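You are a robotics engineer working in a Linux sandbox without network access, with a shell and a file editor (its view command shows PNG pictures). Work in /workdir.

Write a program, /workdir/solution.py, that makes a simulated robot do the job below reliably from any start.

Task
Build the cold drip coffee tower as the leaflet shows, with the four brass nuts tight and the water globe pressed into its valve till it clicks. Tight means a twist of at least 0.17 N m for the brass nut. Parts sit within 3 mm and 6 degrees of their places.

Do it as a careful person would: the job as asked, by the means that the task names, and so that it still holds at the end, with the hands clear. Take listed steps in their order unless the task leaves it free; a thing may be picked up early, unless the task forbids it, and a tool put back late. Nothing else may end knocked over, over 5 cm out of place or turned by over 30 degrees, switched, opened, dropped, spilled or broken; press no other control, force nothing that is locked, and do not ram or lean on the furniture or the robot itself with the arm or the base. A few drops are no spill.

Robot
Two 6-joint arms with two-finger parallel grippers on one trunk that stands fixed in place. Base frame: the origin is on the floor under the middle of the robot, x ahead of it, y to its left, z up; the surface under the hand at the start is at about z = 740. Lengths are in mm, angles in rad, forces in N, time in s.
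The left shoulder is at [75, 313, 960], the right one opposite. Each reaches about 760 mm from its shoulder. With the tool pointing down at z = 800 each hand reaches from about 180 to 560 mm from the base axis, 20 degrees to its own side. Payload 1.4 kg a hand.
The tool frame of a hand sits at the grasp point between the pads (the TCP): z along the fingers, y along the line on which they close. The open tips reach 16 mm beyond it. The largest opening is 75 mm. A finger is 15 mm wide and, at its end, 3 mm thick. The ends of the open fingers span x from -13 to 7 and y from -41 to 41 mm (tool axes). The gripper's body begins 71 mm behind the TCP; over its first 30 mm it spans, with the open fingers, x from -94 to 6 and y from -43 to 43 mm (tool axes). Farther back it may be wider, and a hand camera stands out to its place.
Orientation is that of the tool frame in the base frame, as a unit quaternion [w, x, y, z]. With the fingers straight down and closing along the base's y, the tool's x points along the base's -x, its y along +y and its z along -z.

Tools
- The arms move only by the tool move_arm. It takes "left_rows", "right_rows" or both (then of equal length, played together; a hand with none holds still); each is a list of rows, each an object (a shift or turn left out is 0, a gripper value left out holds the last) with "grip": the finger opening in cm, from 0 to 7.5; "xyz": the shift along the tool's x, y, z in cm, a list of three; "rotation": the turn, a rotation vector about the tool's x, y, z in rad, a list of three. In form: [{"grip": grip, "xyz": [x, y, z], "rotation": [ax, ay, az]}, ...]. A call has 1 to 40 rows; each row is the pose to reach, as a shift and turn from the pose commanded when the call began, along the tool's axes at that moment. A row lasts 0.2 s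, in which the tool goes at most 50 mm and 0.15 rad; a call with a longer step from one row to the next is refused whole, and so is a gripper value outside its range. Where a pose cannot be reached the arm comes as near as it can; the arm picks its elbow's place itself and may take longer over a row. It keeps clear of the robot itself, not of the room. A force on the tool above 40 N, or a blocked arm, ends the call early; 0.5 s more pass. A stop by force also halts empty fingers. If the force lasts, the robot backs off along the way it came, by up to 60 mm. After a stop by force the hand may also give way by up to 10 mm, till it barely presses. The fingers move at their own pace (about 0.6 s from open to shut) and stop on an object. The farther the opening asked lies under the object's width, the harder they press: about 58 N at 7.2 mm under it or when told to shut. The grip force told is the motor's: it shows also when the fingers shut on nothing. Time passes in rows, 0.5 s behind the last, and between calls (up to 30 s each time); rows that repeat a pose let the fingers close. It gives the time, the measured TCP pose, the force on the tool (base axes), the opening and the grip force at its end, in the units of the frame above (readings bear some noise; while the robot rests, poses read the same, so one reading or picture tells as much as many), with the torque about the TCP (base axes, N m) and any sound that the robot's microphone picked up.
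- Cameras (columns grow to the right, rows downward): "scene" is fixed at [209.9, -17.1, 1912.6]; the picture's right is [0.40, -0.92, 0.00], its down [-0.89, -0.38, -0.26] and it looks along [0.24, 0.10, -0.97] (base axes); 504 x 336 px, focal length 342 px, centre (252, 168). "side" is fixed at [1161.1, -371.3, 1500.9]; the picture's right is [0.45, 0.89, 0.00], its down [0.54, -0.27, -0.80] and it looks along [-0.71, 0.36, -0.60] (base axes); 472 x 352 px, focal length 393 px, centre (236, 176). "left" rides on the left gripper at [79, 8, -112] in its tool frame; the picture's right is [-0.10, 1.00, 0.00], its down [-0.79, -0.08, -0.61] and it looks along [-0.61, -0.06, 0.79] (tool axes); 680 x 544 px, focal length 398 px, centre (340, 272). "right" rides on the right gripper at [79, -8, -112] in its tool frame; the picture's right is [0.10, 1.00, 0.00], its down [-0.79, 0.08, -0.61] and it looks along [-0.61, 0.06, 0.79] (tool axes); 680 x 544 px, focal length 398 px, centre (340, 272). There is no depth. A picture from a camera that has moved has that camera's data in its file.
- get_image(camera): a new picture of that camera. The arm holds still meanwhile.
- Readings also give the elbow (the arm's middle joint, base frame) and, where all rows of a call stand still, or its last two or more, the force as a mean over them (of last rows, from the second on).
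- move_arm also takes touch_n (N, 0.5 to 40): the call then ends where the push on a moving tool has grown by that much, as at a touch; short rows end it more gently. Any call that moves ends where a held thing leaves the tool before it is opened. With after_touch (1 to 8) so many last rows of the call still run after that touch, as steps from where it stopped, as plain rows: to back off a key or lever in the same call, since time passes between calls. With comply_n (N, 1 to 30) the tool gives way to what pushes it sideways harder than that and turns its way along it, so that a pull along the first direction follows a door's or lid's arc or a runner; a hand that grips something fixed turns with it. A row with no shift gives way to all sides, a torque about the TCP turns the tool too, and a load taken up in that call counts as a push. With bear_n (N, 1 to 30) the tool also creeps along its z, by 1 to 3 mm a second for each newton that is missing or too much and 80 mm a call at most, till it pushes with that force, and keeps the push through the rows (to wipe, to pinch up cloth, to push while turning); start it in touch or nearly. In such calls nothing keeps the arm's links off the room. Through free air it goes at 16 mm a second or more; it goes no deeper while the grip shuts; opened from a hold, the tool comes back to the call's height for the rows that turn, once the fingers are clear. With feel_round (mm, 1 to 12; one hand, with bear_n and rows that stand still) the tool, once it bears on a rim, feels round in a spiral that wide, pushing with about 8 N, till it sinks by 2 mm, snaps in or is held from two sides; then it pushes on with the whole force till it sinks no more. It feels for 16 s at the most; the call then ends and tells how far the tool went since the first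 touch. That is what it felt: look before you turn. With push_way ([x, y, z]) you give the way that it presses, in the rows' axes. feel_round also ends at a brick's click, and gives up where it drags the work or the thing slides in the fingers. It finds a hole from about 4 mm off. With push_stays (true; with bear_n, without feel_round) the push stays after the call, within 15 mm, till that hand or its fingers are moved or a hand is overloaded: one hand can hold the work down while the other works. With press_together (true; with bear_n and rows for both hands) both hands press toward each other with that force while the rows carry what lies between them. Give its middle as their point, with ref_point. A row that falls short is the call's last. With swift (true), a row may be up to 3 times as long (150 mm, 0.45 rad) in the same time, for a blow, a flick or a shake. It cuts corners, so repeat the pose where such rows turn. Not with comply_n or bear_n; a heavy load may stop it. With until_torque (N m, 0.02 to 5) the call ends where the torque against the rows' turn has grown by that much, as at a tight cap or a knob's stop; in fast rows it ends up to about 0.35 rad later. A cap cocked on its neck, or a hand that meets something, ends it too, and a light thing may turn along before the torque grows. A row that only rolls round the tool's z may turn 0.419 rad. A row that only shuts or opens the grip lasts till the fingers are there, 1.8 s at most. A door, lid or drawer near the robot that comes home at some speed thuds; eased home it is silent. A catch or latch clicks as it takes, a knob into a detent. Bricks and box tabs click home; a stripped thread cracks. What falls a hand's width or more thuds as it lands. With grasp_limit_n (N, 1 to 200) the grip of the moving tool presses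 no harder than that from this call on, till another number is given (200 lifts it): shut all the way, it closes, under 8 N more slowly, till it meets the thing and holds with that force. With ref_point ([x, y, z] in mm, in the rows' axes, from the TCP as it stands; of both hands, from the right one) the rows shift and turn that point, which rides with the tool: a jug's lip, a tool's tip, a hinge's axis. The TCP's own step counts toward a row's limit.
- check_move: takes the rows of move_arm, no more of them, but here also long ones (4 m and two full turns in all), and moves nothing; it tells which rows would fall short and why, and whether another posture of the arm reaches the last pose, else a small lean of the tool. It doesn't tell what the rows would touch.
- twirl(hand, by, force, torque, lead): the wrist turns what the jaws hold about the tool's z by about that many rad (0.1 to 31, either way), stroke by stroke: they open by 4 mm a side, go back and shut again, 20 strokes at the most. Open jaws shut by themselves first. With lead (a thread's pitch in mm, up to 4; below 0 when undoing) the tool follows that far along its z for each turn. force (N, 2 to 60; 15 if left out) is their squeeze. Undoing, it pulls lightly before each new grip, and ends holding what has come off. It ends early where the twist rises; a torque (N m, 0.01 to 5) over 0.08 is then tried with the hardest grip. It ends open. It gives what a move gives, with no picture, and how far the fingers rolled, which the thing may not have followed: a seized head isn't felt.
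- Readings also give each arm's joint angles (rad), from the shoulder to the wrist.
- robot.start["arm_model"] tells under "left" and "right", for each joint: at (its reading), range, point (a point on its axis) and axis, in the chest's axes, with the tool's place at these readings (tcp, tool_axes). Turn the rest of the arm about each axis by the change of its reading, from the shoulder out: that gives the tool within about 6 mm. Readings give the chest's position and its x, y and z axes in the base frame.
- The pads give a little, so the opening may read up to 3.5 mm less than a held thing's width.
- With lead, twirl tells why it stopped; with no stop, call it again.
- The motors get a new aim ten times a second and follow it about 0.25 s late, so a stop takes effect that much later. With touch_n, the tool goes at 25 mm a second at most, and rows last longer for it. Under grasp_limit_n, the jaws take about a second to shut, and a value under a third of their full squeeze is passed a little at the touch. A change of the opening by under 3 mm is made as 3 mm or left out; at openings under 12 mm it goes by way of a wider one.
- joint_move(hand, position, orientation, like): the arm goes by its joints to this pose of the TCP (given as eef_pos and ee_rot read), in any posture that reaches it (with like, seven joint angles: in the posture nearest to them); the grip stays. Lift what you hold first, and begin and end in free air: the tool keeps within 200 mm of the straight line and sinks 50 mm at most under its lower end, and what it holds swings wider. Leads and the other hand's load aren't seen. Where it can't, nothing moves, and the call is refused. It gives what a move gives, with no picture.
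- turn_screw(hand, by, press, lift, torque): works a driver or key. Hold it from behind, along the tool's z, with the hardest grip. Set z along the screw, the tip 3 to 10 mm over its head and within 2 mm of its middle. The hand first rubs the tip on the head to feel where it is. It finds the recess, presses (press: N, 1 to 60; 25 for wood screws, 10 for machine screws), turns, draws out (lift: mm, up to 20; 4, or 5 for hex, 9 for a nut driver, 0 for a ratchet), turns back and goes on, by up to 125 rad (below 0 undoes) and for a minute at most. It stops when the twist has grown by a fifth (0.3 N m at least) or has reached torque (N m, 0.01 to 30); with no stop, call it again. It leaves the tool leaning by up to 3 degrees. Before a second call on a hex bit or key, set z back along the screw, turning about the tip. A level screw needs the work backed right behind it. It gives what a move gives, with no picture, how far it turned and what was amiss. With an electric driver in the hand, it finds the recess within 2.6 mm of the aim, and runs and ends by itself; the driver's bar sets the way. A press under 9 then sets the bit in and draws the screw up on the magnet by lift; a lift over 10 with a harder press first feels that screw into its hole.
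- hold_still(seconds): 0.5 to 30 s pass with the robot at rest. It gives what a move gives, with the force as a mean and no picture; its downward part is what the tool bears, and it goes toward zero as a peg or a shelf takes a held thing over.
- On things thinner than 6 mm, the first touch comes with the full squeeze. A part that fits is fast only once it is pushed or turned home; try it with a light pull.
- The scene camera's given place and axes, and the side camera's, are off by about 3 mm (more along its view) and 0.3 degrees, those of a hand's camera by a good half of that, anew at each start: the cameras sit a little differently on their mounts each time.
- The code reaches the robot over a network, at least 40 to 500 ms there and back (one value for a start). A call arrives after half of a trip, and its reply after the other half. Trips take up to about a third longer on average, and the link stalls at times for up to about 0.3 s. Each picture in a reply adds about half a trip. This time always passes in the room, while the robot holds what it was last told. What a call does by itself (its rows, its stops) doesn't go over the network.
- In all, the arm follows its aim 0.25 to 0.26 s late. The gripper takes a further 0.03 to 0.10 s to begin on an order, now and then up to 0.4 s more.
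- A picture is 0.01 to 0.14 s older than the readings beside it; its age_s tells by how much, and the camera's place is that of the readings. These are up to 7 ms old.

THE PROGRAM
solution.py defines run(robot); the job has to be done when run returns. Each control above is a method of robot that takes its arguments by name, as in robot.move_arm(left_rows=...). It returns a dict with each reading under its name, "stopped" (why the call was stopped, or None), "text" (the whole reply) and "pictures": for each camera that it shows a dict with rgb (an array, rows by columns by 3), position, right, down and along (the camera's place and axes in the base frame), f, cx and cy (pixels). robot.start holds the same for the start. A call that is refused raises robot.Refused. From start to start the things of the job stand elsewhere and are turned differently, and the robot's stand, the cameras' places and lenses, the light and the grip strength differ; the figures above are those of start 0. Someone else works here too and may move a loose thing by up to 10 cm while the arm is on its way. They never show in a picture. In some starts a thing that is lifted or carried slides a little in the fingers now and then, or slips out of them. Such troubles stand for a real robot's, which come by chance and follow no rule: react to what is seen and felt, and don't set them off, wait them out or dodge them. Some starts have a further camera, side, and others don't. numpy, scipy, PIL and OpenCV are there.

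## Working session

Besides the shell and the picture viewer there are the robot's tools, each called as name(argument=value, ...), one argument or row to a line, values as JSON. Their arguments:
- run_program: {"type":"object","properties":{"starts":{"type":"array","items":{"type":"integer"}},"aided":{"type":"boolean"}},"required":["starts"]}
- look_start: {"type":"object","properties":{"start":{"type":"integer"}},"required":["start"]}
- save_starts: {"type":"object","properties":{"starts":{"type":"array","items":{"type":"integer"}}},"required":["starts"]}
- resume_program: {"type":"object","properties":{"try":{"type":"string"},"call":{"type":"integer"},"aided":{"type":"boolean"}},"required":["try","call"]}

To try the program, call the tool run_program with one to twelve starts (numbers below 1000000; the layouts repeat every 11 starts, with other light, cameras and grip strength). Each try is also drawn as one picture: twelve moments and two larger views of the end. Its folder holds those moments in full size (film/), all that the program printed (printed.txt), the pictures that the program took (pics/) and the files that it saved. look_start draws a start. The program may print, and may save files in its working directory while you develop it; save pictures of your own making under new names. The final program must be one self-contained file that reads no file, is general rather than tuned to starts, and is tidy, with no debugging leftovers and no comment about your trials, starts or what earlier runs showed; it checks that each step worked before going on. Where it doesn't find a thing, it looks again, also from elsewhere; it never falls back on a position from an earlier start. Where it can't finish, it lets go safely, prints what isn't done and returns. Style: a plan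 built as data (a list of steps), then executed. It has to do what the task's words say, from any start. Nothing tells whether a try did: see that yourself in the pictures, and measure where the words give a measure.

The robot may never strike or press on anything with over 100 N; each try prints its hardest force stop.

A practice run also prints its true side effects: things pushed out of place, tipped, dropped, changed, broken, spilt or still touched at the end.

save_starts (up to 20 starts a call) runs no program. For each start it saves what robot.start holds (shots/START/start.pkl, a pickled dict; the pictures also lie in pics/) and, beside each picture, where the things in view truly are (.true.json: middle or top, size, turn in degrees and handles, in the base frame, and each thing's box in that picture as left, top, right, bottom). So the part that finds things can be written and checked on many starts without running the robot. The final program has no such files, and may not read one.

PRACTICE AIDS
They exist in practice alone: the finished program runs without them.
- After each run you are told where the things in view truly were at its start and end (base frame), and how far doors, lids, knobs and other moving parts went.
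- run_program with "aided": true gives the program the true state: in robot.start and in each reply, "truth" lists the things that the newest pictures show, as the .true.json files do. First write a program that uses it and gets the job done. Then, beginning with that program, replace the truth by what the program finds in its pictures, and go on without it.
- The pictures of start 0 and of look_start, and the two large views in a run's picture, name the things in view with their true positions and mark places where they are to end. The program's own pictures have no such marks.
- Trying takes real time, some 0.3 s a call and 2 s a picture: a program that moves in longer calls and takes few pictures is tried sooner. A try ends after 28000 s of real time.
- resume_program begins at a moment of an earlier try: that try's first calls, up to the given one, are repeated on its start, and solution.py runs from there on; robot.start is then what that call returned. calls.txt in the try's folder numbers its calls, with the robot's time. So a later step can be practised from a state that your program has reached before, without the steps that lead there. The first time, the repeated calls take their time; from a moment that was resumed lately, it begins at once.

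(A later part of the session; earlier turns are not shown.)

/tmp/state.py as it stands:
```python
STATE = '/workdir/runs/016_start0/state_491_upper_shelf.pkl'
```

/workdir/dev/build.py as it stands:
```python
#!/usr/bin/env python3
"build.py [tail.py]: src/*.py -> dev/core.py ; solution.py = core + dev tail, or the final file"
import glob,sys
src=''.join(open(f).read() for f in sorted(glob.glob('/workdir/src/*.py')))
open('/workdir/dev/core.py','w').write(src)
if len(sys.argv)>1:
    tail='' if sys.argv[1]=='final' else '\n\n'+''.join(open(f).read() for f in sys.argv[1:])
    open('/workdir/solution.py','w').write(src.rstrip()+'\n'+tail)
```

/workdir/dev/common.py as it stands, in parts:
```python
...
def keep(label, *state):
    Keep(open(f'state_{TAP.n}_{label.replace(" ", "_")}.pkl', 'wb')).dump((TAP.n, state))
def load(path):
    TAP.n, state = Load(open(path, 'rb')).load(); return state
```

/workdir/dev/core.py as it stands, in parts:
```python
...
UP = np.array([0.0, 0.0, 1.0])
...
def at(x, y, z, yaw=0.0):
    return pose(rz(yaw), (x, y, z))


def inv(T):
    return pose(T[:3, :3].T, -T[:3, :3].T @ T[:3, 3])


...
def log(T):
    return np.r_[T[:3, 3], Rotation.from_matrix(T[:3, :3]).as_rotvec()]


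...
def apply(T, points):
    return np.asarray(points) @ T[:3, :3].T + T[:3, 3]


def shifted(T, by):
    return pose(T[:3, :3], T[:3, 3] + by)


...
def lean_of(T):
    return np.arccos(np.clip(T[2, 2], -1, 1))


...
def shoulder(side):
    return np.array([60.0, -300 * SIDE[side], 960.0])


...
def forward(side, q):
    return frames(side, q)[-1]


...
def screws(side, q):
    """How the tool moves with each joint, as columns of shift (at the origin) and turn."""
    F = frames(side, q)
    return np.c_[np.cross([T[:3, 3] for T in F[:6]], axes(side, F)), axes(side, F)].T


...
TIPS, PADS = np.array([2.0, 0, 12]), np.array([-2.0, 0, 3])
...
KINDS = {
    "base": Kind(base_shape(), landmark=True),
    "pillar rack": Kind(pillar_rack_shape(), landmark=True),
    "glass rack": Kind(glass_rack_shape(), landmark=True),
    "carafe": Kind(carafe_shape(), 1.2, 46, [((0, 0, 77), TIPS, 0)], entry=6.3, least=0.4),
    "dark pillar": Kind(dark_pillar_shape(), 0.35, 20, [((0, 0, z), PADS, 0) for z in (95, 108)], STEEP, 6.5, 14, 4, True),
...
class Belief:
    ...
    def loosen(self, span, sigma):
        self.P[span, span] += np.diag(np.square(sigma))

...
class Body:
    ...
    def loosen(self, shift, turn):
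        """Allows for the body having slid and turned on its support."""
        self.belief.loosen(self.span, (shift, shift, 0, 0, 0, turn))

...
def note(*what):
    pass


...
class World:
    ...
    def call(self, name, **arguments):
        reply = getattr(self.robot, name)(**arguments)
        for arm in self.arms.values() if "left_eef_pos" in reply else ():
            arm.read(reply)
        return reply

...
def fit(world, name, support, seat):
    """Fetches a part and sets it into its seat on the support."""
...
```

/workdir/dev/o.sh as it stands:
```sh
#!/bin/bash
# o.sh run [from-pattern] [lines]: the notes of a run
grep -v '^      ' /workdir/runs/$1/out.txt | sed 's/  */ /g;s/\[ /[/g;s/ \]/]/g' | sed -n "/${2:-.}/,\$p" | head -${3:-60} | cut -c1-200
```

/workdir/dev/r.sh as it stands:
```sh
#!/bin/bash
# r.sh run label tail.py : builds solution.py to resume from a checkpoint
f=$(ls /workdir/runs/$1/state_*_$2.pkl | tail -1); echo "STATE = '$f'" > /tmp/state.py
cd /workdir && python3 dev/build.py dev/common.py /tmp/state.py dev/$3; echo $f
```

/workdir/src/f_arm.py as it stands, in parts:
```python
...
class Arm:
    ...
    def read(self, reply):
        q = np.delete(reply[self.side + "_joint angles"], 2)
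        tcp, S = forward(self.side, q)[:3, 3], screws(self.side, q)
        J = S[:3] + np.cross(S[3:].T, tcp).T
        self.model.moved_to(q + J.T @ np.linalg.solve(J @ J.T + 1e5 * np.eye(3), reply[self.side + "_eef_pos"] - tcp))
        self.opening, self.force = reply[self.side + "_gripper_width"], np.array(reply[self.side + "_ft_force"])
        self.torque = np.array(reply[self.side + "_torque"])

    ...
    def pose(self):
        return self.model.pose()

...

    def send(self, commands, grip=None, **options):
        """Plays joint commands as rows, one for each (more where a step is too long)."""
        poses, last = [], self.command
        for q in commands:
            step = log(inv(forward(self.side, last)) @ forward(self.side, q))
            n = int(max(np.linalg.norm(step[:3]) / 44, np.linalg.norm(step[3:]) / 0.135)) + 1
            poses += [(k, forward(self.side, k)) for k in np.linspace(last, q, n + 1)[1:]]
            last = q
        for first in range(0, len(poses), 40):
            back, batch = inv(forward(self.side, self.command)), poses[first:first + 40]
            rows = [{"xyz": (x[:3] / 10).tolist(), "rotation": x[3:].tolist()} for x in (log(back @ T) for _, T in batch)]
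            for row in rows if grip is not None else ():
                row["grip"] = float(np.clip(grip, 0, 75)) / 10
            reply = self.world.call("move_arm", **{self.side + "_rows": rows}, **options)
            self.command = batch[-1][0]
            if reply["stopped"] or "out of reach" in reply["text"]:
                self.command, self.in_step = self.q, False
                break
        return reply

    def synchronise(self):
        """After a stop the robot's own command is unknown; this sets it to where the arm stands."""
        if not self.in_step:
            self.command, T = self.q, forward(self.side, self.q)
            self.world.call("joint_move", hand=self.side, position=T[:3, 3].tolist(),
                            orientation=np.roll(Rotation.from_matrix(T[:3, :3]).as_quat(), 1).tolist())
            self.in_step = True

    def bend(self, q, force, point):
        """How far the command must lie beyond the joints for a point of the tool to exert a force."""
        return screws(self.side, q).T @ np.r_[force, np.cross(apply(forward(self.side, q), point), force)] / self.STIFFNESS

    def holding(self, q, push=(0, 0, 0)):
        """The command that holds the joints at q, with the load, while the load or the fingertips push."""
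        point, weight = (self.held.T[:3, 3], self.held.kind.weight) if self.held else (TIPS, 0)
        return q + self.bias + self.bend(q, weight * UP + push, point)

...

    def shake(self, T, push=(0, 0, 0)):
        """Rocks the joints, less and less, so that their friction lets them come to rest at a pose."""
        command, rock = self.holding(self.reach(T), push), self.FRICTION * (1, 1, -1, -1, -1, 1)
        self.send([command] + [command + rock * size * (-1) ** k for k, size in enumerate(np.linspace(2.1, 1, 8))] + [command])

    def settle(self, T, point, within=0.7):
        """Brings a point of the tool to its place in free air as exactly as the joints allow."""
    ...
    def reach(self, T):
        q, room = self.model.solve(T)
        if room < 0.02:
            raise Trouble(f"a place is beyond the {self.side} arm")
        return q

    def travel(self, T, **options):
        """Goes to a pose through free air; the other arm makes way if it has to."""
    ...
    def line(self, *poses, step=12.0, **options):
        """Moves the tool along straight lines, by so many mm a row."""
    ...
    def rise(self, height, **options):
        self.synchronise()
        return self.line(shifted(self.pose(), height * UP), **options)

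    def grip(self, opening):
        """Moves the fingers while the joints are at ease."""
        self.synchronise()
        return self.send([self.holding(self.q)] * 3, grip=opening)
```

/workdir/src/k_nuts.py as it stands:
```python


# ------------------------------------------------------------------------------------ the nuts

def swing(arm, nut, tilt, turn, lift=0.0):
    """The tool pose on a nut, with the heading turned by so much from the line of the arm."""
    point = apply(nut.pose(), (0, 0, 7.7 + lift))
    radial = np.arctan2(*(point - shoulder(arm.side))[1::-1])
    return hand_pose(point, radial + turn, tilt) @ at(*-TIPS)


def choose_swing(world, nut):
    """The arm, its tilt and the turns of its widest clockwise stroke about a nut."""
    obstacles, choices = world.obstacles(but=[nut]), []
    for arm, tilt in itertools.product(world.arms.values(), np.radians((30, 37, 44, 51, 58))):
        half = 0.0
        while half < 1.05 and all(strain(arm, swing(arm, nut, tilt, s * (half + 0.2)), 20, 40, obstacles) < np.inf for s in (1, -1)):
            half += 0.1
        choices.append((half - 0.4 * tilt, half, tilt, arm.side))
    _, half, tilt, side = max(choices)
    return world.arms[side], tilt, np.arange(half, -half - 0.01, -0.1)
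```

```bash
cd /workdir; dev/o.sh 017_start0 . 200
```

```text
[491 t0] fit nut left 0.59 44.0
[496 t993] pick miss [1.72 -1.77 -1.78] [0.19 0.47 -0.03]
[500 t1002] closed 22.3 [-0.63 1.96 -0.25] [-0.26 -0.18 -0.07]
[501 t1004] lifted 22.3 [-0.6 1. -4.]
[509 t1022] aligned [0.03 0.52 -1.15] [0.05 0.04 -0.03]
[510 t1024] gap [-0.38 0.28 1.46] [0.07 0.11 0.01] [3.2 -2.7 2.4]
[511 t1027] gap [-0.38 -0.06 1.03] [-0.12 0.05 -0.03] [-0.5 0.5 0.1]
[512 t1028] gap [0.08 0.02 1.28] [-0.16 0.02 0.04] [-0.4 1.6 -0.7]
[516 t1030] placed nut [0.29 -0.17 1.6] [0.16 0.04 0.02]
[516 t1030] left 37.0 [1. 0.9 0.8 0.7 0.6 0.5 0.4 0.3 0.2 0.1 0. -0.1 -0.2 -0.3 -0.4 -0.5 -0.6 -0.7 -0.8 -0.9 -1.]
[519 t1042] z [-0.24 0. 128.59] 0.18
[523 t1052] Mz -0.09 F [-1.9 4.2 -4.4] M [0.04 0.01 -0.06] dq [0.6 -8.87 8.89 -9.98 -1.39 -0.37] at [-0.54 -0.54 8.31] 38.3 0.0 None []
[524 t1053] Mz 0.01 F [-0.3 -0.2 0.] M [0.06 0. 0.01] dq [2.08 -3.28 -0.3 -1.69 -1.06 5.44] at [-0.6 -0.44 8.62] 22.7 16.3 None []
[525 t1055] Mz 0.1 F [1.4 -3.6 3.7] M [0.02 0.04 0.08] dq [-4.52 -3.79 9.19 3.65 -13.43 -2.11] at [-2.05 1.59 7.1] 22.7 16.4 None []
[526 t1058] Mz 0.09 F [-4.5 0.7 -0.8] M [0.03 -0.08 0.07] dq [-2.74 14.39 -1.57 14.64 -8.95 -7.56] at [-0.72 1.5 7.08] 22.7 16.6 None []
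[527 t1060] Mz 0.1 F [-0.6 0.1 0.] M [0.06 -0.05 0.1] dq [-4.84 10.88 2.97 6.27 -8.92 -11.29] at [-0.15 0.89 7.41] 22.7 16.7 None []
[529 t1066] Mz -0.05 F [-1.8 4.1 -2.9] M [-0.05 0. -0.02] dq [2.31 9.89 -13.69 12.69 6.96 6.06] at [-1.48 -1.65 8.33] 37.6 0.0 None []
[530 t1066] z [-0.13 0.25 128.18] 0.25
[531 t1069] Mz -0.03 F [0.5 1.5 -0.8] M [-0.02 0. -0.02] dq [-1.6 -6.94 -0.52 -1.09 -2.7 -2.51] at [-0.63 -0.94 6.76] 37.6 0.1 None []
[532 t1070] Mz 0.03 F [1.2 -2. 2.5] M [0.04 0.02 0.02] dq [-0.85 -4.19 -0.9 -1.06 -0.99 2.11] at [-1.33 -1.41 6.6] 22.9 17.5 None []
[533 t1073] Mz 0.1 F [2.6 -4.3 2.7] M [0.04 0.08 0.08] dq [-2.37 -10.86 13.57 -0.11 -9.4 -10.38] at [-1.57 1.09 5.84] 22.9 17.2 None []
[534 t1075] Mz 0.09 F [-3.9 1.8 0.2] M [0. -0.05 0.08] dq [-3.75 12.26 -4.07 13.01 -12.18 -15.59] at [-0.91 2.33 5.2] 22.9 16.7 None []
[535 t1077] Mz 0.13 F [-4. 0.4 -0.3] M [0.04 -0.07 0.11] dq [-6.78 11.5 -4.82 9.79 -11.52 -13.3] at [-0.52 1.49 5.34] 22.9 17.6 None []
[537 t1083] Mz -0.09 F [-1.2 5.3 -3.1] M [-0.06 0.03 -0.06] dq [5.14 7.23 -10.83 10.61 6.32 9.25] at [-0.02 -0.92 8.19] 38.0 0.1 None []
[538 t1083] z [-0.1 0.34 127.92] 0.29
[539 t1086] Mz -0.07 F [-1.8 3.8 -3.4] M [-0.02 -0.01 -0.04] dq [-0.4 -4.32 -1.36 1.88 -1.6 -1.63] at [-0.24 -1.07 7.53] 38.0 0.0 None []
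[540 t1088] Mz 0.02 F [-0.3 0.5 0.7] M [-0.01 0.07 0.02] dq [1.6 -4.7 2.61 -5.18 -0.95 0.94] at [-0.19 -0.83 8.03] 23.2 16.7 None []
[541 t1090] Mz 0.1 F [0.8 -3.5 3.4] M [0.08 0.06 0.08] dq [-4.23 -7.58 13.5 0.51 -11.17 -12.38] at [-1.96 1.05 7.06] 23.2 16.3 None []
[542 t1092] Mz 0.11 F [-3.5 2. -0.5] M [-0.03 -0.06 0.1] dq [-5.44 18.18 -8.21 16.61 -10.13 -8.86] at [-1.65 2.23 6.27] 23.2 16.2 None []
[543 t1094] Mz 0.08 F [-3.8 1.2 0.8] M [0.06 -0.04 0.06] dq [-4.98 17.87 -11.3 12.14 -4.16 -10.49] at [-1.5 1.95 6.26] 23.2 16.2 None []
[545 t1100] Mz -0.11 F [-1.1 4.2 -2.9] M [-0.01 -0.01 -0.08] dq [3.05 6.69 -8.86 7.62 7.44 5.08] at [-0.96 -1.23 8.37] 38.2 0.0 None []
[546 t1100] z [-0.04 0.37 127.62] 0.25
[547 t1103] Mz 0.01 F [-0.7 1.2 -2.3] M [0.02 0.01 0.02] dq [1.17 -5.51 4.89 -9.95 -0.29 0.37] at [-0.23 0.89 8.32] 38.2 0.0 None []
[548 t1104] Mz -0.01 F [-2. 3. 0.] M [-0.05 -0.05 0.01] dq [0.16 -4.49 0.16 -1.78 -0.33 2.72] at [-0.41 0.74 8.32] 23.0 16.2 None []
[549 t1107] Mz 0.17 F [1.4 -4. 4.] M [0.06 0.02 0.15] dq [-8.04 -5.77 11.9 -0.82 -17.19 -8.47] at [-2.03 1.91 7.04] 23.0 15.7 None []
[550 t1109] Mz 0.06 F [-1.3 -0.3 1.7] M [0.02 -0.02 0.05] dq [-6.28 16.26 -4.3 17.26 -13.5 -10.98] at [-0.64 1.61 6.91] 23.0 16.4 None []
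[551 t1111] Mz 0.14 F [-4.8 1.4 0.3] M [0.01 -0.08 0.11] dq [-5.46 13.55 -1.37 10.25 -8.89 -9.64] at [0.36 1.05 7.23] 23.0 16.5 None []
[553 t1117] Mz 0.03 F [1.1 -1.4 1.] M [-0.01 0.1 0.02] dq [3.72 7.65 -4.27 -0.7 7.39 3.11] at [-0.94 0.13 9.68] 38.2 0.2 None []
[554 t1117] z [-0.01 0.34 127.31] 0.29
[556 t1122] Mz -0.01 F [0.4 -1.2 0.3] M [0.01 0.02 -0.02] dq [-0.2 -10.18 3.33 -0.22 -1.72 1.56] at [0.49 -0.28 6.41] 38.2 0.0 None []
[557 t1124] Mz 0.04 F [0.6 -1.6 0.5] M [-0.03 0.03 0.03] dq [-1.33 -8.13 2.37 -1.06 -1.55 -0.51] at [0.42 -0.37 5.52] 22.7 16.3 None []
[558 t1126] Mz 0.11 F [2.5 -4. 2.3] M [0.03 -0.03 0.09] dq [-5.83 -15.03 16.43 1.26 -14.35 -16.17] at [-0.97 1.11 5.25] 22.7 17.0 None []
[559 t1128] Mz 0.07 F [-3.2 0.6 0.3] M [0. -0.08 0.06] dq [-4.3 10.71 -4.97 19.12 -5.62 -6.26] at [-0.47 1.7 4.66] 22.7 17.2 None []
[560 t1130] Mz 0.08 F [-1.7 -1.6 0.5] M [0.04 -0.02 0.07] dq [-7.41 15.11 -11.41 19.15 -11.67 -14.98] at [0.14 1.62 4.85] 22.7 17.2 None []
[562 t1137] Mz -0.06 F [-1.1 3.9 -3.5] M [-0.07 0.02 -0.04] dq [3.5 9.6 -11.6 11.82 3.77 7.91] at [0.23 0.32 8.69] 37.6 0.0 None []
[563 t1137] z [0.02 0.27 127.08] 0.13
[564 t1139] Mz -0.05 F [-2.2 2.9 -3.7] M [-0.01 0.01 -0.03] dq [1.95 -8.82 10.27 -5.95 -1.07 1.38] at [0.98 0.16 8.6] 37.6 0.1 None []
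[565 t1141] Mz 0.01 F [2.2 -3.5 3.6] M [-0.02 0. -0.01] dq [-1.28 -7.99 5.8 -1.73 -1.9 -1.82] at [1.07 -0.46 8.74] 22.9 17.3 None []
[566 t1143] Mz 0.1 F [1.7 -3.3 3.1] M [0. 0.03 0.09] dq [-6.5 -13.48 22.77 -4.84 -14.41 -12.66] at [-1.25 1.21 7.29] 22.9 17.0 None []
[567 t1145] Mz 0.04 F [-4.2 2. 0.1] M [-0.06 -0.06 0.03] dq [-5.33 10.92 2.2 14.33 -7.79 -12.5] at [-0.7 1.4 6.7] 22.9 16.7 None []
[568 t1147] Mz 0.06 F [-4.3 1.6 -0.4] M [0.05 -0.07 0.04] dq [-5.55 11.08 0.99 6.25 -3.16 -7.2] at [-0.56 1.37 7.01] 22.9 16.6 None []
[570 t1154] Mz -0.08 F [-1.4 4.4 -3.5] M [-0.06 0.05 -0.05] dq [3.53 6.79 -10.87 12.86 3.57 8.73] at [0.42 -0.23 7.95] 37.8 0.0 None []
[571 t1154] z [0. 0.26 126.81] 0.28
[572 t1156] Mz 0.02 F [-0.1 0.5 0.] M [-0.02 -0.01 0.02] dq [-1.56 -7.93 8.4 -5.15 -2.16 -1.51] at [-0.15 -0.38 8.44] 37.8 0.0 None []
[573 t1158] Mz -0.02 F [1.5 -2.9 2.4] M [0. 0.01 -0.04] dq [-1.19 -8.67 6.83 -4.22 -2.04 -1.] at [-0.17 -0.66 8.51] 23.0 17.5 None []
[574 t1160] Mz 0.06 F [0.8 -4.2 3.6] M [0.04 0. 0.04] dq [-6.05 -6.28 12.44 1.22 -14.33 -12.53] at [-1.56 2.17 6.75] 23.0 17.3 None []
[575 t1162] Mz 0.07 F [-4.1 1.4 -0.2] M [-0.02 -0.09 0.05] dq [-5.58 14.07 -2.46 16.87 -10.85 -9.76] at [-0.56 2.03 6.37] 23.0 17.3 None []
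[576 t1164] Mz 0.12 F [-0.6 -1.3 1.1] M [0.04 -0.01 0.12] dq [-5.79 14.85 -4.82 13.83 -7.22 -10.44] at [0.03 1.4 6.75] 23.0 17.6 None []
[578 t1171] Mz -0.09 F [-1.3 3.4 -3.1] M [-0.06 0.03 -0.07] dq [3.8 9.78 -11.28 11.77 6.21 11.58] at [-0.13 0.22 8.65] 38.2 0.0 None []
[579 t1171] z [0.07 0.21 126.54] 0.12
[580 t1173] Mz 0.06 F [1.5 -3.9 2.8] M [0.02 0.03 0.03] dq [-0.94 -8.33 6.49 -2.27 -2.71 -2.37] at [0.29 -0.65 7.93] 38.2 0.1 None []
[581 t1175] Mz -0.01 F [1. -1. 1.2] M [-0.01 0. -0.02] dq [-1.83 -9.28 7.31 -5.34 -3.42 -2.01] at [0.24 -0.9 7.97] 23.2 16.2 None []
[582 t1177] Mz 0.14 F [3.1 -6.2 5.6] M [0.09 0.02 0.11] dq [-7.21 -10.06 16.96 -2.86 -12.95 -13.38] at [-2.17 1.73 6.47] 23.2 15.8 None []
[583 t1180] Mz 0.1 F [-3.7 0.2 -1.5] M [0. -0.05 0.08] dq [-2.64 15.26 -5.59 17.9 -5.46 -6.61] at [-0.56 2.53 5.94] 23.2 16.1 None []
[584 t1182] Mz 0.1 F [-4.5 2.7 -0.6] M [0.05 -0.07 0.08] dq [-4.07 11.76 -1.28 9. -6.76 -10.23] at [0.35 1.93 6.49] 23.2 15.9 None []
[586 t1188] Mz -0.04 F [-1.1 3.8 -1.7] M [-0.02 0.06 -0.02] dq [0.98 8.44 -11.62 10.61 3.48 5.8] at [-0.72 -0.17 8.2] 38.2 0.1 None []
[587 t1188] z [0.13 0.18 126.19] 0.14
```

View /workdir/runs/017_start0/film.png

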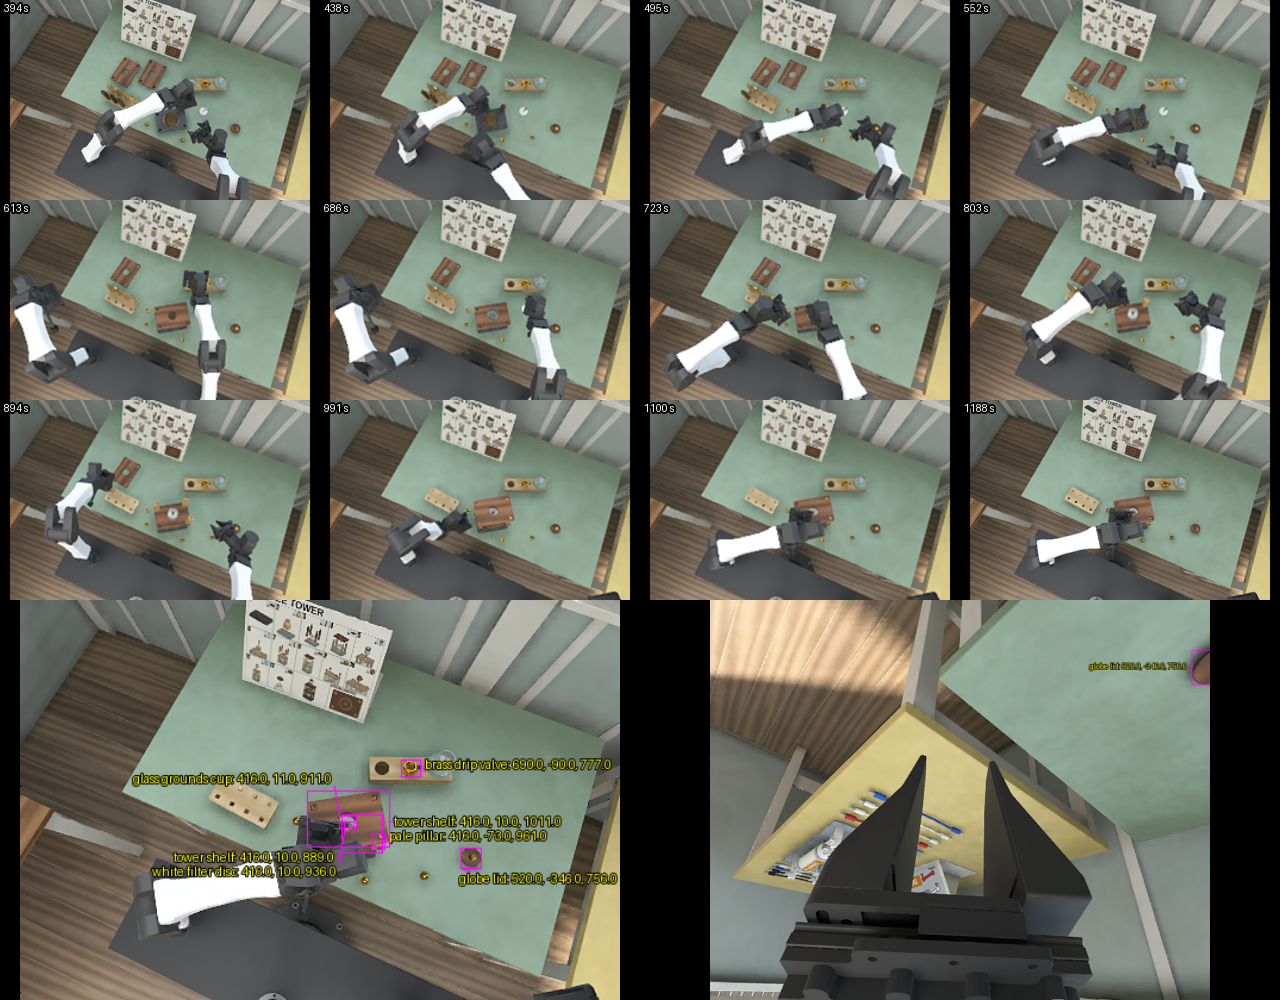

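```bash
cd /workdir/dev; export OMP_NUM_THREADS=1 OPENBLAS_NUM_THREADS=1; ls ../runs/017_start0/film; grep '^      ' ../runs/017_start0/out.txt | head -70; python3 - <<'EOF'
import pickle
L=pickle.load(open('/workdir/runs/017_start0/log.pkl','rb'))
last=None
for n,name,k,r in L:
    extra=[l for l in r['text'].split('\n') if not any(l.startswith(p) for p in ('clock','left','right','chest'))]
    d=[(t['centre'],t['yaw']) for t in r.get('truth',[]) if t['name']=='dark pillar']
    if d!=last or extra: print(n,name,r.get('clock'),d,extra)
    last=d
EOF
```

```text
00_394s.png
01_438s.png
02_495s.png
03_552s.png
04_613s.png
05_686s.png
06_723s.png
07_803s.png
08_894s.png
09_991s.png
10_1100s.png
11_1188s.png
      left base ok 0.65 s2 n244 d[-1.3 -0.7 -0.7]
      left glass rack ok 0.77 s0 n139 d[ 0.  -0.3  0.2]
      left nut ok 0.56 s2 n56 d[ 0.1 -0.5  0.5]
      left base ok 0.68 s0 n242 d[ 0.1 -0.2  0. ]
      left glass rack ok 0.80 s0 n142 d[ 0.  -0.1  0.1]
      left nut ok 0.64 s0 n56 d[-0.2  0.1  0.2]
      left shelf ok 0.75 s1 n358 d[-0.2 -1.   0.2]
      left shelf ok 0.69 s1 n99 d[-0.   0.6 -0.5]
      left pale pillar ok 0.82 s2 n77 d[ 0.1 -0.5 -0.2]
      left pale pillar ok 0.67 s0 n72 d[ 0.1  0.1 -0. ]
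      left pale pillar ok 0.76 s12 n66 d[-0.7 -1.2 -0.1]
      left nut ok 0.56 s1 n48 d[ 0.1 -0.1  1. ]
      right shelf ok 0.73 s2 n200 d[-0.8  0.7 -0.4]
      right pale pillar ok 0.80 s0 n81 d[-0. -0.  0.]
      right pale pillar ok 0.84 s6 n102 d[-0.8 -0.   0.5]
      right nut ok 0.75 s2 n55 d[-0.1  0.1 -0.4]
      right shelf ok 0.71 s0 n199 d[0.2 0.2 0. ]
      right pale pillar ok 0.84 s2 n81 d[ 0.2 -0.3 -0. ]
      right pale pillar ok 0.88 s1 n102 d[-0.2  0.2  0.1]
      right nut ok 0.79 s0 n36 d[-0.3  0.1 -0.4]
      left shelf ok 0.78 s1 n359 d[ 0.2  0.2 -0.1]
      left shelf ok 0.69 s1 n106 d[ 0.2  0.2 -0. ]
      left pale pillar ok 0.85 s1 n84 d[-0.1  0.2  0. ]
      left pale pillar ok 0.64 s0 n75 d[ 0.   0.1 -0. ]
      left glass rack ok 0.79 s0 n70 d[-0.1 -0.  -0.1]
      left pale pillar ok 0.83 s1 n72 d[-0.2 -0.1  0.1]
      left nut ok 0.62 s0 n48 d[0.  0.  0.1]
      left shelf ok 0.74 s4 n360 d[ 0.5  1.1 -0.3]
      left pale pillar ok 0.62 s1 n92 d[0.4 0.  0.1]
      left shelf ok 0.72 s0 n87 d[-0.1  0.   0. ]
      left pale pillar ok 0.88 s0 n73 d[-0.1  0.   0. ]
      left glass rack ok 0.91 s1 n59 d[-0.2 -0.1 -0.3]
      left nut ok 0.69 s1 n56 d[-0.   0.3  1.9]
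      right shelf ok 0.70 s0 n198 d[ 0.1  0.1 -0. ]
      right pale pillar ok 0.64 s1 n88 d[ 0.1 -0.  -0. ]
      right pale pillar ok 0.78 s3 n81 d[ 0.3 -0.3  0.1]
      right nut ok 0.81 s0 n63 d[ 0.2 -0.3 -0.2]
      left shelf ok 0.78 s3 n385 d[-0.9 -0.6 -0.4]
      left pale pillar ok 0.86 s3 n136 d[ 0.1 -0.4  0.1]
      left pale pillar ok 0.83 s0 n98 d[-0.   0.1  0. ]
      left shelf ok 0.76 s4 n81 d[ 0.2 -0.4  0.1]
      left nut ok 0.71 s1 n60 d[-0.2  0.3 -0. ]
      left shelf ok 0.80 s1 n352 d[-0.5 -0.4 -0. ]
      left pale pillar ok 0.87 s2 n138 d[-0.3 -0.6  0.3]
      left shelf ok 0.73 s3 n131 d[ 0.5 -0.4 -0.1]
      left pale pillar ok 0.85 s0 n102 d[-0.2  0.1  0. ]
      left pale pillar ok 0.51 s6 n76 d[-0.   0.6  0.2]
      left nut ok 0.70 s0 n56 d[-0.1  0.  -0.3]
      left shelf ok 0.76 s1 n351 d[-0.5 -0.5 -0.1]
      left pale pillar ok 0.88 s1 n138 d[-0.4 -0.4  0.2]
      left shelf ok 0.73 s1 n131 d[ 0.3 -0.2 -0.1]
      left pale pillar ok 0.84 s0 n102 d[-0.2  0.1 -0. ]
      left pale pillar ok 0.52 s3 n74 d[0.  0.3 0.1]
      left nut ok 0.70 s0 n56 d[-0.   0.1 -0.3]
      left shelf ok 0.79 s0 n350 d[-0.2 -0.3 -0.1]
      left pale pillar ok 0.86 s1 n138 d[-0.2 -0.2  0.1]
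      left shelf ok 0.74 s1 n134 d[ 0.2 -0.2 -0.1]
      left pale pillar ok 0.86 s0 n102 d[-0.1  0.  -0. ]
      left pale pillar ok 0.52 s1 n76 d[0.  0.2 0. ]
      left nut ok 0.74 s0 n56 d[-0.2 -0.  -0.3]
      left shelf ok 0.76 s1 n350 d[-0.4 -0.5  0.4]
      left pale pillar ok 0.88 s1 n138 d[-0.3 -0.1  0.1]
      left shelf ok 0.73 s1 n133 d[ 0.2 -0.2 -0.1]
      left pale pillar ok 0.84 s0 n109 d[-0.1  0.1  0. ]
      left pale pillar ok 0.46 s1 n76 d[0.  0.2 0.1]
      left nut ok 0.67 s0 n56 d[-0.1  0.  -0.3]
      left shelf ok 0.77 s0 n347 d[-0.3 -0.5  0.2]
      left pale pillar ok 0.86 s1 n138 d[-0.2 -0.1  0.1]
      left shelf ok 0.72 s1 n132 d[ 0.2 -0.2 -0.1]
      left pale pillar ok 0.87 s0 n105 d[-0.1 -0.  -0. ]
492 move_arm 989.8 [([-129.0, 329.0, 10.0], -64.0), ([417.0, -73.0, 829.0], -147.0), ([416.0, 94.0, 829.0], -147.0), ([492.0, -24.0, 829.0], -147.0)] []
493 get_image None [([-129.0, 329.0, 10.0], -64.0), ([417.0, -73.0, 829.0], -147.0), ([416.0, 94.0, 829.0], -147.0), ([492.0, -24.0, 829.0], -147.0)] ['taken']
495 get_image None [([-129.0, 329.0, 10.0], -64.0), ([417.0, -73.0, 829.0], -147.0), ([416.0, 94.0, 829.0], -147.0), ([492.0, -24.0, 829.0], -147.0)] ['taken']
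503 get_image None [([-129.0, 329.0, 10.0], -64.0), ([417.0, -73.0, 829.0], -147.0), ([416.0, 94.0, 829.0], -147.0), ([492.0, -24.0, 829.0], -147.0)] ['taken']
505 get_image None [([-129.0, 329.0, 10.0], -64.0), ([417.0, -73.0, 829.0], -147.0), ([416.0, 94.0, 829.0], -147.0), ([492.0, -24.0, 829.0], -147.0)] ['taken']
508 get_image None [([-129.0, 329.0, 10.0], -64.0), ([417.0, -73.0, 829.0], -147.0), ([416.0, 94.0, 829.0], -147.0), ([492.0, -24.0, 829.0], -147.0)] ['taken']
509 get_image None [([-129.0, 329.0, 10.0], -64.0), ([417.0, -73.0, 829.0], -147.0), ([416.0, 94.0, 829.0], -147.0), ([492.0, -24.0, 829.0], -147.0)] ['taken']
515 get_image None [([-129.0, 329.0, 10.0], -64.0), ([417.0, -73.0, 829.0], -147.0), ([416.0, 94.0, 829.0], -147.0), ([492.0, -24.0, 829.0], -147.0)] ['taken']
516 get_image None [([-129.0, 329.0, 10.0], -64.0), ([417.0, -73.0, 829.0], -147.0), ([416.0, 94.0, 829.0], -147.0), ([492.0, -24.0, 829.0], -147.0)] ['taken']
519 get_image None [([-129.0, 329.0, 10.0], -64.0), ([417.0, -73.0, 829.0], -147.0), ([416.0, 94.0, 829.0], -147.0), ([492.0, -24.0, 829.0], -147.0)] ['taken']
525 move_arm 1055.4 [([-129.0, 329.0, 10.0], -64.0), ([416.0, -73.0, 829.0], -147.0), ([415.0, 93.0, 829.0], -147.0), ([492.0, -24.0, 829.0], -147.0)] []
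526 move_arm 1057.6 [([-129.0, 329.0, 10.0], -64.0), ([416.0, -73.0, 829.0], -147.0), ([416.0, 94.0, 829.0], -147.0), ([492.0, -24.0, 829.0], -147.0)] []
527 move_arm 1059.7 [([-129.0, 329.0, 10.0], -64.0), ([416.0, -73.0, 829.0], -147.0), ([416.0, 93.0, 829.0], -147.0), ([492.0, -24.0, 829.0], -147.0)] []
528 move_arm 1060.8 [([-129.0, 329.0, 10.0], -64.0), ([417.0, -73.0, 829.0], -147.0), ([416.0, 94.0, 829.0], -147.0), ([492.0, -24.0, 829.0], -147.0)] []
530 get_image None [([-129.0, 329.0, 10.0], -64.0), ([417.0, -73.0, 829.0], -147.0), ([416.0, 94.0, 829.0], -147.0), ([492.0, -24.0, 829.0], -147.0)] ['taken']
533 move_arm 1072.6 [([-129.0, 329.0, 10.0], -64.0), ([416.0, -73.0, 829.0], -147.0), ([416.0, 94.0, 829.0], -147.0), ([492.0, -24.0, 829.0], -147.0)] []
535 move_arm 1076.7 [([-129.0, 329.0, 10.0], -64.0), ([416.0, -73.0, 829.0], -147.0), ([416.0, 93.0, 829.0], -147.0), ([492.0, -24.0, 829.0], -147.0)] []
536 move_arm 1077.9 [([-129.0, 329.0, 10.0], -64.0), ([417.0, -73.0, 829.0], -147.0), ([416.0, 94.0, 829.0], -147.0), ([492.0, -24.0, 829.0], -147.0)] []
538 get_image None [([-129.0, 329.0, 10.0], -64.0), ([417.0, -73.0, 829.0], -147.0), ([416.0, 94.0, 829.0], -147.0), ([492.0, -24.0, 829.0], -147.0)] ['taken']
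541 move_arm 1089.6 [([-129.0, 329.0, 10.0], -64.0), ([416.0, -73.0, 829.0], -147.0), ([416.0, 93.0, 829.0], -147.0), ([492.0, -24.0, 829.0], -147.0)] []
542 move_arm 1091.8 [([-129.0, 329.0, 10.0], -64.0), ([416.0, -73.0, 829.0], -147.0), ([416.0, 94.0, 829.0], -147.0), ([492.0, -24.0, 829.0], -147.0)] []
543 move_arm 1093.8 [([-129.0, 329.0, 10.0], -64.0), ([416.0, -73.0, 829.0], -147.0), ([415.0, 93.0, 829.0], -147.0), ([492.0, -24.0, 829.0], -147.0)] []
544 move_arm 1094.9 [([-129.0, 329.0, 10.0], -64.0), ([417.0, -73.0, 829.0], -147.0), ([416.0, 94.0, 829.0], -147.0), ([492.0, -24.0, 829.0], -147.0)] []
546 get_image None [([-129.0, 329.0, 10.0], -64.0), ([417.0, -73.0, 829.0], -147.0), ([416.0, 94.0, 829.0], -147.0), ([492.0, -24.0, 829.0], -147.0)] ['taken']
549 move_arm 1106.7 [([-129.0, 329.0, 10.0], -64.0), ([416.0, -73.0, 829.0], -147.0), ([416.0, 93.0, 829.0], -147.0), ([492.0, -24.0, 829.0], -147.0)] []
552 move_arm 1112.0 [([-129.0, 329.0, 10.0], -64.0), ([417.0, -73.0, 829.0], -147.0), ([416.0, 94.0, 829.0], -147.0), ([492.0, -24.0, 829.0], -147.0)] []
554 get_image None [([-129.0, 329.0, 10.0], -64.0), ([417.0, -73.0, 829.0], -147.0), ([416.0, 94.0, 829.0], -147.0), ([492.0, -24.0, 829.0], -147.0)] ['taken']
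558 move_arm 1126.3 [([-129.0, 329.0, 10.0], -64.0), ([416.0, -73.0, 829.0], -147.0), ([416.0, 94.0, 829.0], -147.0), ([492.0, -24.0, 829.0], -147.0)] []
563 get_image None [([-129.0, 329.0, 10.0], -64.0), ([416.0, -73.0, 829.0], -147.0), ([416.0, 94.0, 829.0], -147.0), ([492.0, -24.0, 829.0], -147.0)] ['taken']
571 get_image None [([-129.0, 329.0, 10.0], -64.0), ([416.0, -73.0, 829.0], -147.0), ([416.0, 94.0, 829.0], -147.0), ([492.0, -24.0, 829.0], -147.0)] ['taken']
576 move_arm 1164.5 [([-129.0, 329.0, 10.0], -64.0), ([416.0, -73.0, 829.0], -147.0), ([416.0, 93.0, 829.0], -147.0), ([492.0, -24.0, 829.0], -147.0)] []
577 move_arm 1165.6 [([-129.0, 329.0, 10.0], -64.0), ([416.0, -73.0, 829.0], -147.0), ([416.0, 94.0, 829.0], -147.0), ([492.0, -24.0, 829.0], -147.0)] []
579 get_image None [([-129.0, 329.0, 10.0], -64.0), ([416.0, -73.0, 829.0], -147.0), ([416.0, 94.0, 829.0], -147.0), ([492.0, -24.0, 829.0], -147.0)] ['taken']
582 move_arm 1177.3 [([-129.0, 329.0, 10.0], -64.0), ([416.0, -73.0, 829.0], -147.0), ([416.0, 93.0, 829.0], -147.0), ([492.0, -24.0, 829.0], -147.0)] []
583 move_arm 1179.5 [([-129.0, 329.0, 10.0], -64.0), ([416.0, -73.0, 829.0], -147.0), ([416.0, 94.0, 829.0], -147.0), ([492.0, -24.0, 829.0], -147.0)] []
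587 get_image None [([-129.0, 329.0, 10.0], -64.0), ([416.0, -73.0, 829.0], -147.0), ([416.0, 94.0, 829.0], -147.0), ([492.0, -24.0, 829.0], -147.0)] ['taken']
```

```bash
cd /workdir/dev; ls ../runs/016_start0/film; grep -n -E '^ *(19[5-9]|25[4-9]|26[0-9]|27[0-9]|28[0-1]|49[0-3])\b' ../runs/016_start0/calls.txt | cut -c1-140 | head -45; echo; grep -n -E '^ *(19[5-9]|25[4-9]|26[0-9]|27[0-9]|28[0-1]|49[0-3])\b' ../runs/017_start0/calls.txt | cut -c1-140 | head -45; python3 - <<'EOF'
import cv2,numpy as np
R=[]
for t in ('495s','552s'):
    import glob
    R.append(np.hstack([cv2.resize(cv2.imread(glob.glob(f'/workdir/runs/{r}_start0/film/*_{t}.png')[0])[60:330,60:400],None,fx=2.2,fy=2.2,interpolation=cv2.INTER_CUBIC) for r in ('016','017')]))
cv2.imwrite('/workdir/v/a.png',np.vstack(R))
EOF
```

```text
00_190s.png
01_227s.png
02_260s.png
03_315s.png
04_370s.png
05_416s.png
06_495s.png
07_552s.png
08_647s.png
09_761s.png
10_848s.png
11_979s.png
195:195 393.5 s move_arm
196:196 393.6 s get_image
197:197 393.7 s get_image
198:198 398.9 s move_arm
199:199 399.0 s get_image
254:254 509.8 s get_image
255:255 516.0 s move_arm
256:256 516.1 s get_image
257:257 518.6 s move_arm
258:258 518.7 s get_image
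259:259 520.6 s move_arm
260:260 523.2 s move_arm
261:261 524.3 s move_arm
262:262 526.7 s move_arm
263:263 531.9 s move_arm
264:264 532.0 s get_image
265:265 537.6 s move_arm
266:266 537.6 s get_image
267:267 539.2 s move_arm
268:268 541.8 s move_arm
269:269 541.8 s get_image
270:270 542.1 s get_image
271:271 544.8 s move_arm
272:272 547.4 s move_arm
273:273 549.9 s move_arm
274:274 552.3 s move_arm
275:275 554.9 s move_arm
276:276 555.8 s move_arm
277:277 557.0 s move_arm
278:278 560.2 s move_arm
279:279 560.2 s get_image
280:280 560.5 s get_image
281:281 566.5 s move_arm
490:490 979.1 s get_image
491:491 979.3 s get_image

195:195 393.5 s move_arm
196:196 393.6 s get_image
197:197 393.7 s get_image
198:198 398.9 s move_arm
199:199 399.0 s get_image
254:254 509.9 s get_image
255:255 516.1 s move_arm
256:256 516.2 s get_image
257:257 518.7 s move_arm
258:258 518.8 s get_image
259:259 520.7 s move_arm
260:260 523.3 s move_arm
261:261 524.4 s move_arm
262:262 526.8 s move_arm
263:263 532.0 s move_arm
264:264 532.1 s get_image
265:265 537.7 s move_arm
266:266 537.7 s get_image
267:267 539.3 s move_arm
268:268 541.9 s move_arm
269:269 541.9 s get_image
270:270 542.2 s get_image
271:271 544.9 s move_arm
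272:272 547.5 s move_arm
273:273 550.0 s move_arm
274:274 552.4 s move_arm
275:275 555.0 s move_arm
276:276 555.9 s move_arm
277:277 557.5 s move_arm
278:278 560.7 s move_arm
279:279 560.7 s get_image
280:280 561.0 s get_image
281:281 567.1 s move_arm
490:490 979.2 s get_image
491:491 979.4 s get_image
492:492 989.8 s move_arm
493:493 989.9 s get_image
```

View /workdir/v/a.png

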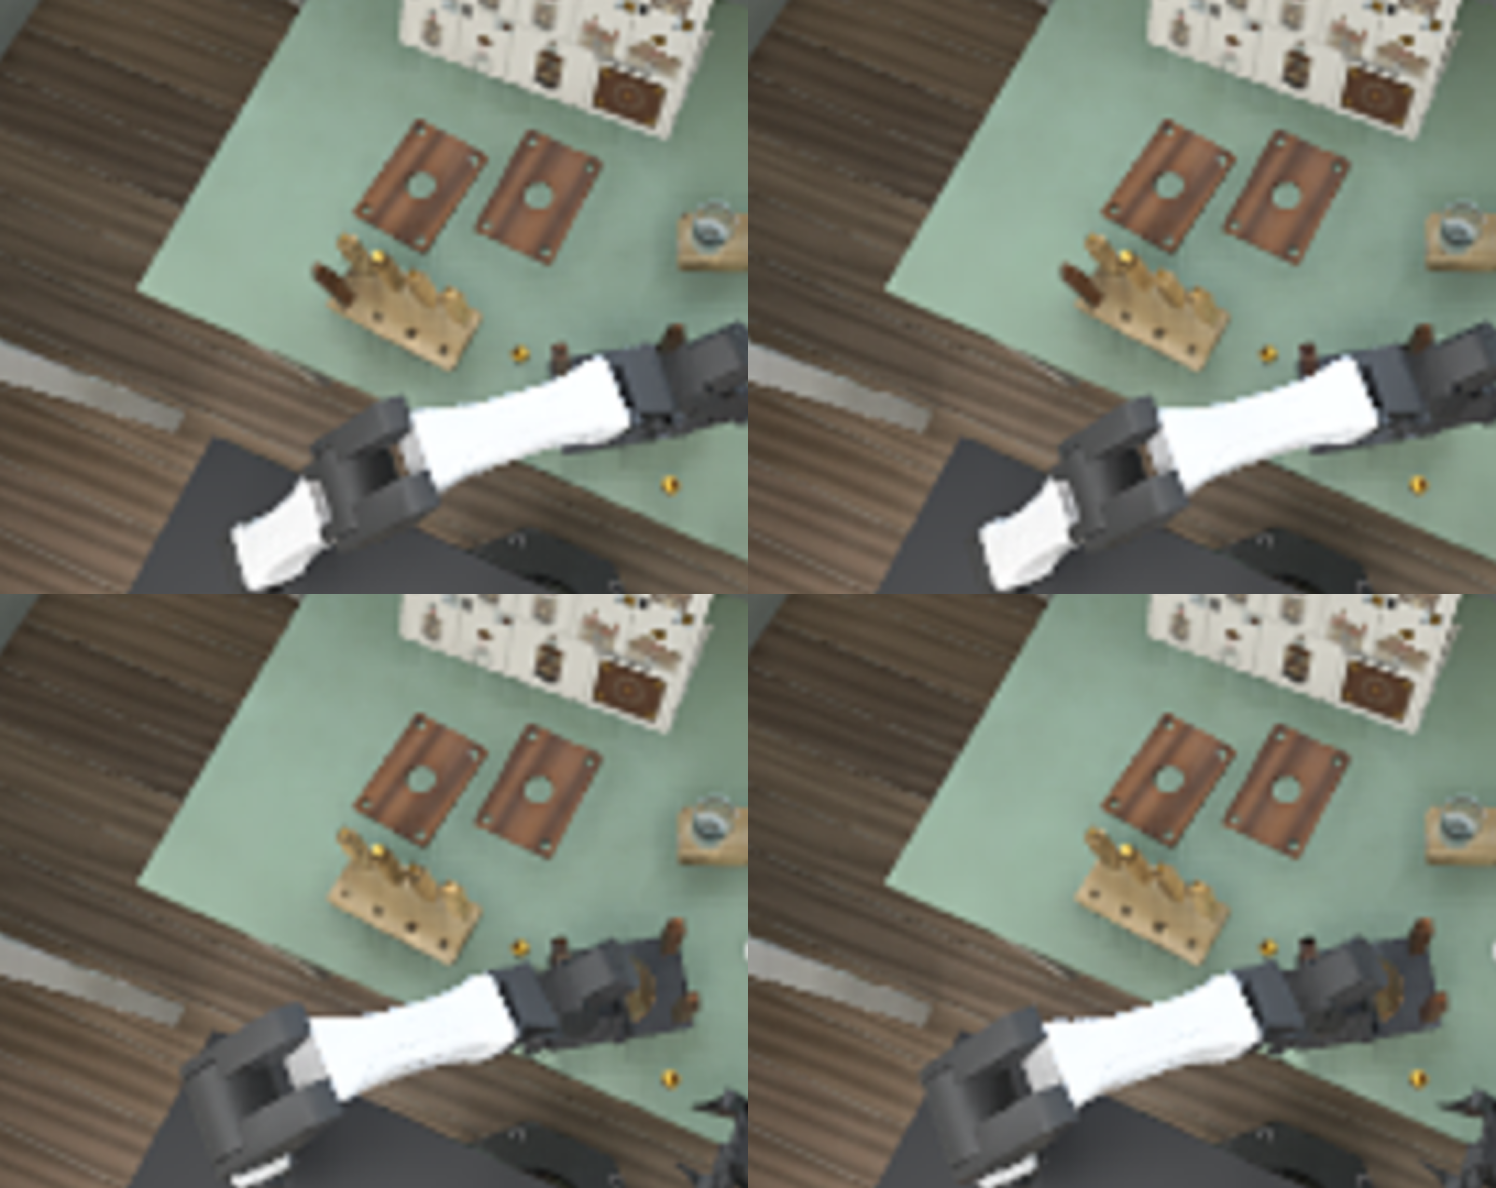

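```bash
cd /workdir
python3 - <<'EOF'
import re
p='/workdir/src/f_arm.py'; s=open(p).read()
a=s.index('    def send(self'); b=s.index('    def synchronise')
s=s[:a]+'''    def send(self, commands, grip=None, **options):
        """Plays joint commands as rows, one for each (more where a step is too long), with one opening or one each."""
        steps, last, pace = [], self.command, 3 if options.get("swift") else 1
        for q, opening in zip(commands, np.broadcast_to(grip, len(commands))):
            step = log(inv(forward(self.side, last)) @ forward(self.side, q))
            n = int(max(np.linalg.norm(step[:3]) / 44, np.linalg.norm(step[3:]) / 0.135) / pace) + 1
            steps += [(k, opening) for k in np.linspace(last, q, n + 1)[1:]]
            last = q
        for first in range(0, len(steps), 40):
            back, rows = inv(forward(self.side, self.command)), []
            for self.command, opening in steps[first:first + 40]:
                x = log(back @ forward(self.side, self.command))
                rows.append({"xyz": (x[:3] / 10).tolist(), "rotation": x[3:].tolist()})
                if opening is not None:
                    rows[-1]["grip"] = float(np.clip(opening, 0, 75)) / 10
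            reply = self.world.call("move_arm", **{self.side + "_rows": rows}, **options)
            if reply["stopped"] or "out of reach" in reply["text"]:
                self.command, self.in_step = self.q, False
                break
        return reply

'''+s[b:]
a=s.index('    def bend(self'); b=s.index('    def shake')
s=s[:a]+'''    def holding(self, q, push=(0, 0, 0), twist=0.0):
        """The command that holds the joints at q, with the load, while the load or the fingertips push and twist."""
        point, weight = (self.held.T[:3, 3], self.held.kind.weight) if self.held else (TIPS, 0)
        force = weight * UP + push
        moment = np.cross(apply(forward(self.side, q), point), force) + twist * UP
        return q + self.bias + screws(self.side, q).T @ np.r_[force, moment] / self.STIFFNESS

    def leading(self, start, qs, push=(0, 0, 0), twist=0.0):
        """Commands that lead the joints through these readings, going beyond them by what the friction takes."""
        trail, commands = start, []
        for q in qs:
            trail = np.clip(trail, q - 0.002, q + 0.002)
            commands.append(self.holding(q, push, twist) + self.FRICTION * (q - trail) / 0.002)
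        return commands + commands[-1:]

    def follow(self, qs, push=(0, 0, 0), **options):
        start = self.q
        reply = self.send(self.leading(start, qs, push), **options)
        if not np.any(push) and not reply["stopped"]:
            self.bias += 0.2 * np.clip(qs[-1] - self.q, -0.01, 0.01) * (np.abs(qs[-1] - start) > 0.02)
        return reply

'''+s[b:]
s=s.replace('def shake(self, T, push=(0, 0, 0)):','def shake(self, T, push=(0, 0, 0), twist=0.0):').replace('self.holding(self.reach(T), push), self.FRICTION','self.holding(self.reach(T), push, twist), self.FRICTION')
open(p,'w').write(s)
p='/workdir/src/k_nuts.py'; s=open(p).read()
s=s.replace('half - 0.4 * tilt','half - 0.9 * tilt').replace('7.7 + lift','8.5 + lift')
open(p,'w').write(s)
EOF
cat > dev/x7.py <<'EOF'
def nut_state(arm, nut, tag=''):
    F, M = arm.force, arm.torque; r = TAP.log[-1][3]
    lever = (forward(arm.side, arm.q)[:3, :3] @ -TIPS) / 1000
    note(tag, 'Mz', round(float((M + np.cross(lever, F))[2]), 3), 'F', F, 'M', M, 'at', apply(inv(nut.pose()) @ arm.pose(), TIPS), 'h', round(float(np.arctan2(arm.pose()[1, 2], arm.pose()[0, 2])), 3), arm.opening, r.get(arm.side + '_grip_force'), r['stopped'],
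         [l for l in r['text'].split('\n') if not l.startswith(('clock', 'left', 'right', 'chest'))], [(t['centre'], t['yaw']) for t in r['truth'] if 'base' in t['name']])
@guarded
def run(robot):
    w, done = load(STATE)
    KINDS['nut'].entry = 3.4
    nut = done['nut 2'] = fit(w, 'nut', done['pale pillar 2'], at(0, 0, 128.6)); keep('nut_set', w, done)
    arm, tilt, ts = choose_swing(w, nut); note(arm.side, np.degrees(tilt), ts)
    half = ts[0]
    arm.travel(swing(arm, nut, tilt, half, 25), grip=38)
    def look():
        w.belief.loosen(nut.span, [.2, .2, .7, .01, .01, 0]); w.look(arm.side, nut); note('z', nut.T[:3, 3], np.degrees(lean_of(nut.T)))
    look(); arm.line(swing(arm, nut, tilt, half), step=4)
    ways = lambda turns: [arm.reach(swing(arm, nut, tilt, t)) for t in turns]
    arm.send([arm.command], grip=0, grasp_limit_n=20); arm.follow(ways(np.linspace(half, -half, 17)[1:]), push=-1.5 * UP); nut_state(arm, nut)
    after = 0
    for k in range(30):
        nut.T = shifted(nut.T, -half / np.pi * UP * (nut.T[2, 3] > 122))
        back, ahead = ways(-half * np.cos(np.arange(1, 11) * np.pi / 10)), ways(np.linspace(half, -half, 17)[1:])
        B = arm.leading(arm.q, back)
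        if nut.T[2, 3] > 122.8:
            A = arm.leading(back[-1], ahead)[:-1]
            arm.send([arm.command] + B + B[-1:] + A, grip=[38] * (len(B) + 1) + [0] * (len(A) + 1), swift=True); nut_state(arm, nut)
            if k % 4 == 3: look()
        else:
            arm.send([arm.command] + B, grip=38, swift=True); nut_state(arm, nut, 'back'); look()
            arm.send([arm.command], grip=0); top = 0
            for i in range(0, 16, 2):
                arm.follow(ahead[i:i + 2], push=-.01 * UP); nut_state(arm, nut, '   '); top = max(top, arm.torque[2])
            after += top > .22
            if after == 2 or nut.T[2, 3] < 122 and k > 26: break
    keep('nut_down', w, done)
    arm.grip(38); arm.follow(ways(np.linspace(-half, .4, 12)[1:])); arm.settle(swing(arm, nut, tilt, .4), TIPS); look()
    arm.send([arm.holding(arm.q)], grip=0, grasp_limit_n=200); nut_state(arm, nut, 'hard')
    for twist in (0, 150, 150, 250, 250, 350, 350, 450, 450, 600, 600, 800, 800):
        T = arm.pose(); t = np.arctan2(T[1, 2], T[0, 2]) - np.arctan2(*(nut.pose()[:3, 3] - shoulder(arm.side))[1::-1])
        arm.shake(swing(arm, nut, tilt, t), twist=-twist); nut_state(arm, nut, f'tw{twist}')
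    arm.grip(38); arm.rise(30); look()
EOF
dev/r.sh 016_start0 upper_shelf x7.py
```

```text
/workdir/runs/016_start0/state_491_upper_shelf.pkl
```

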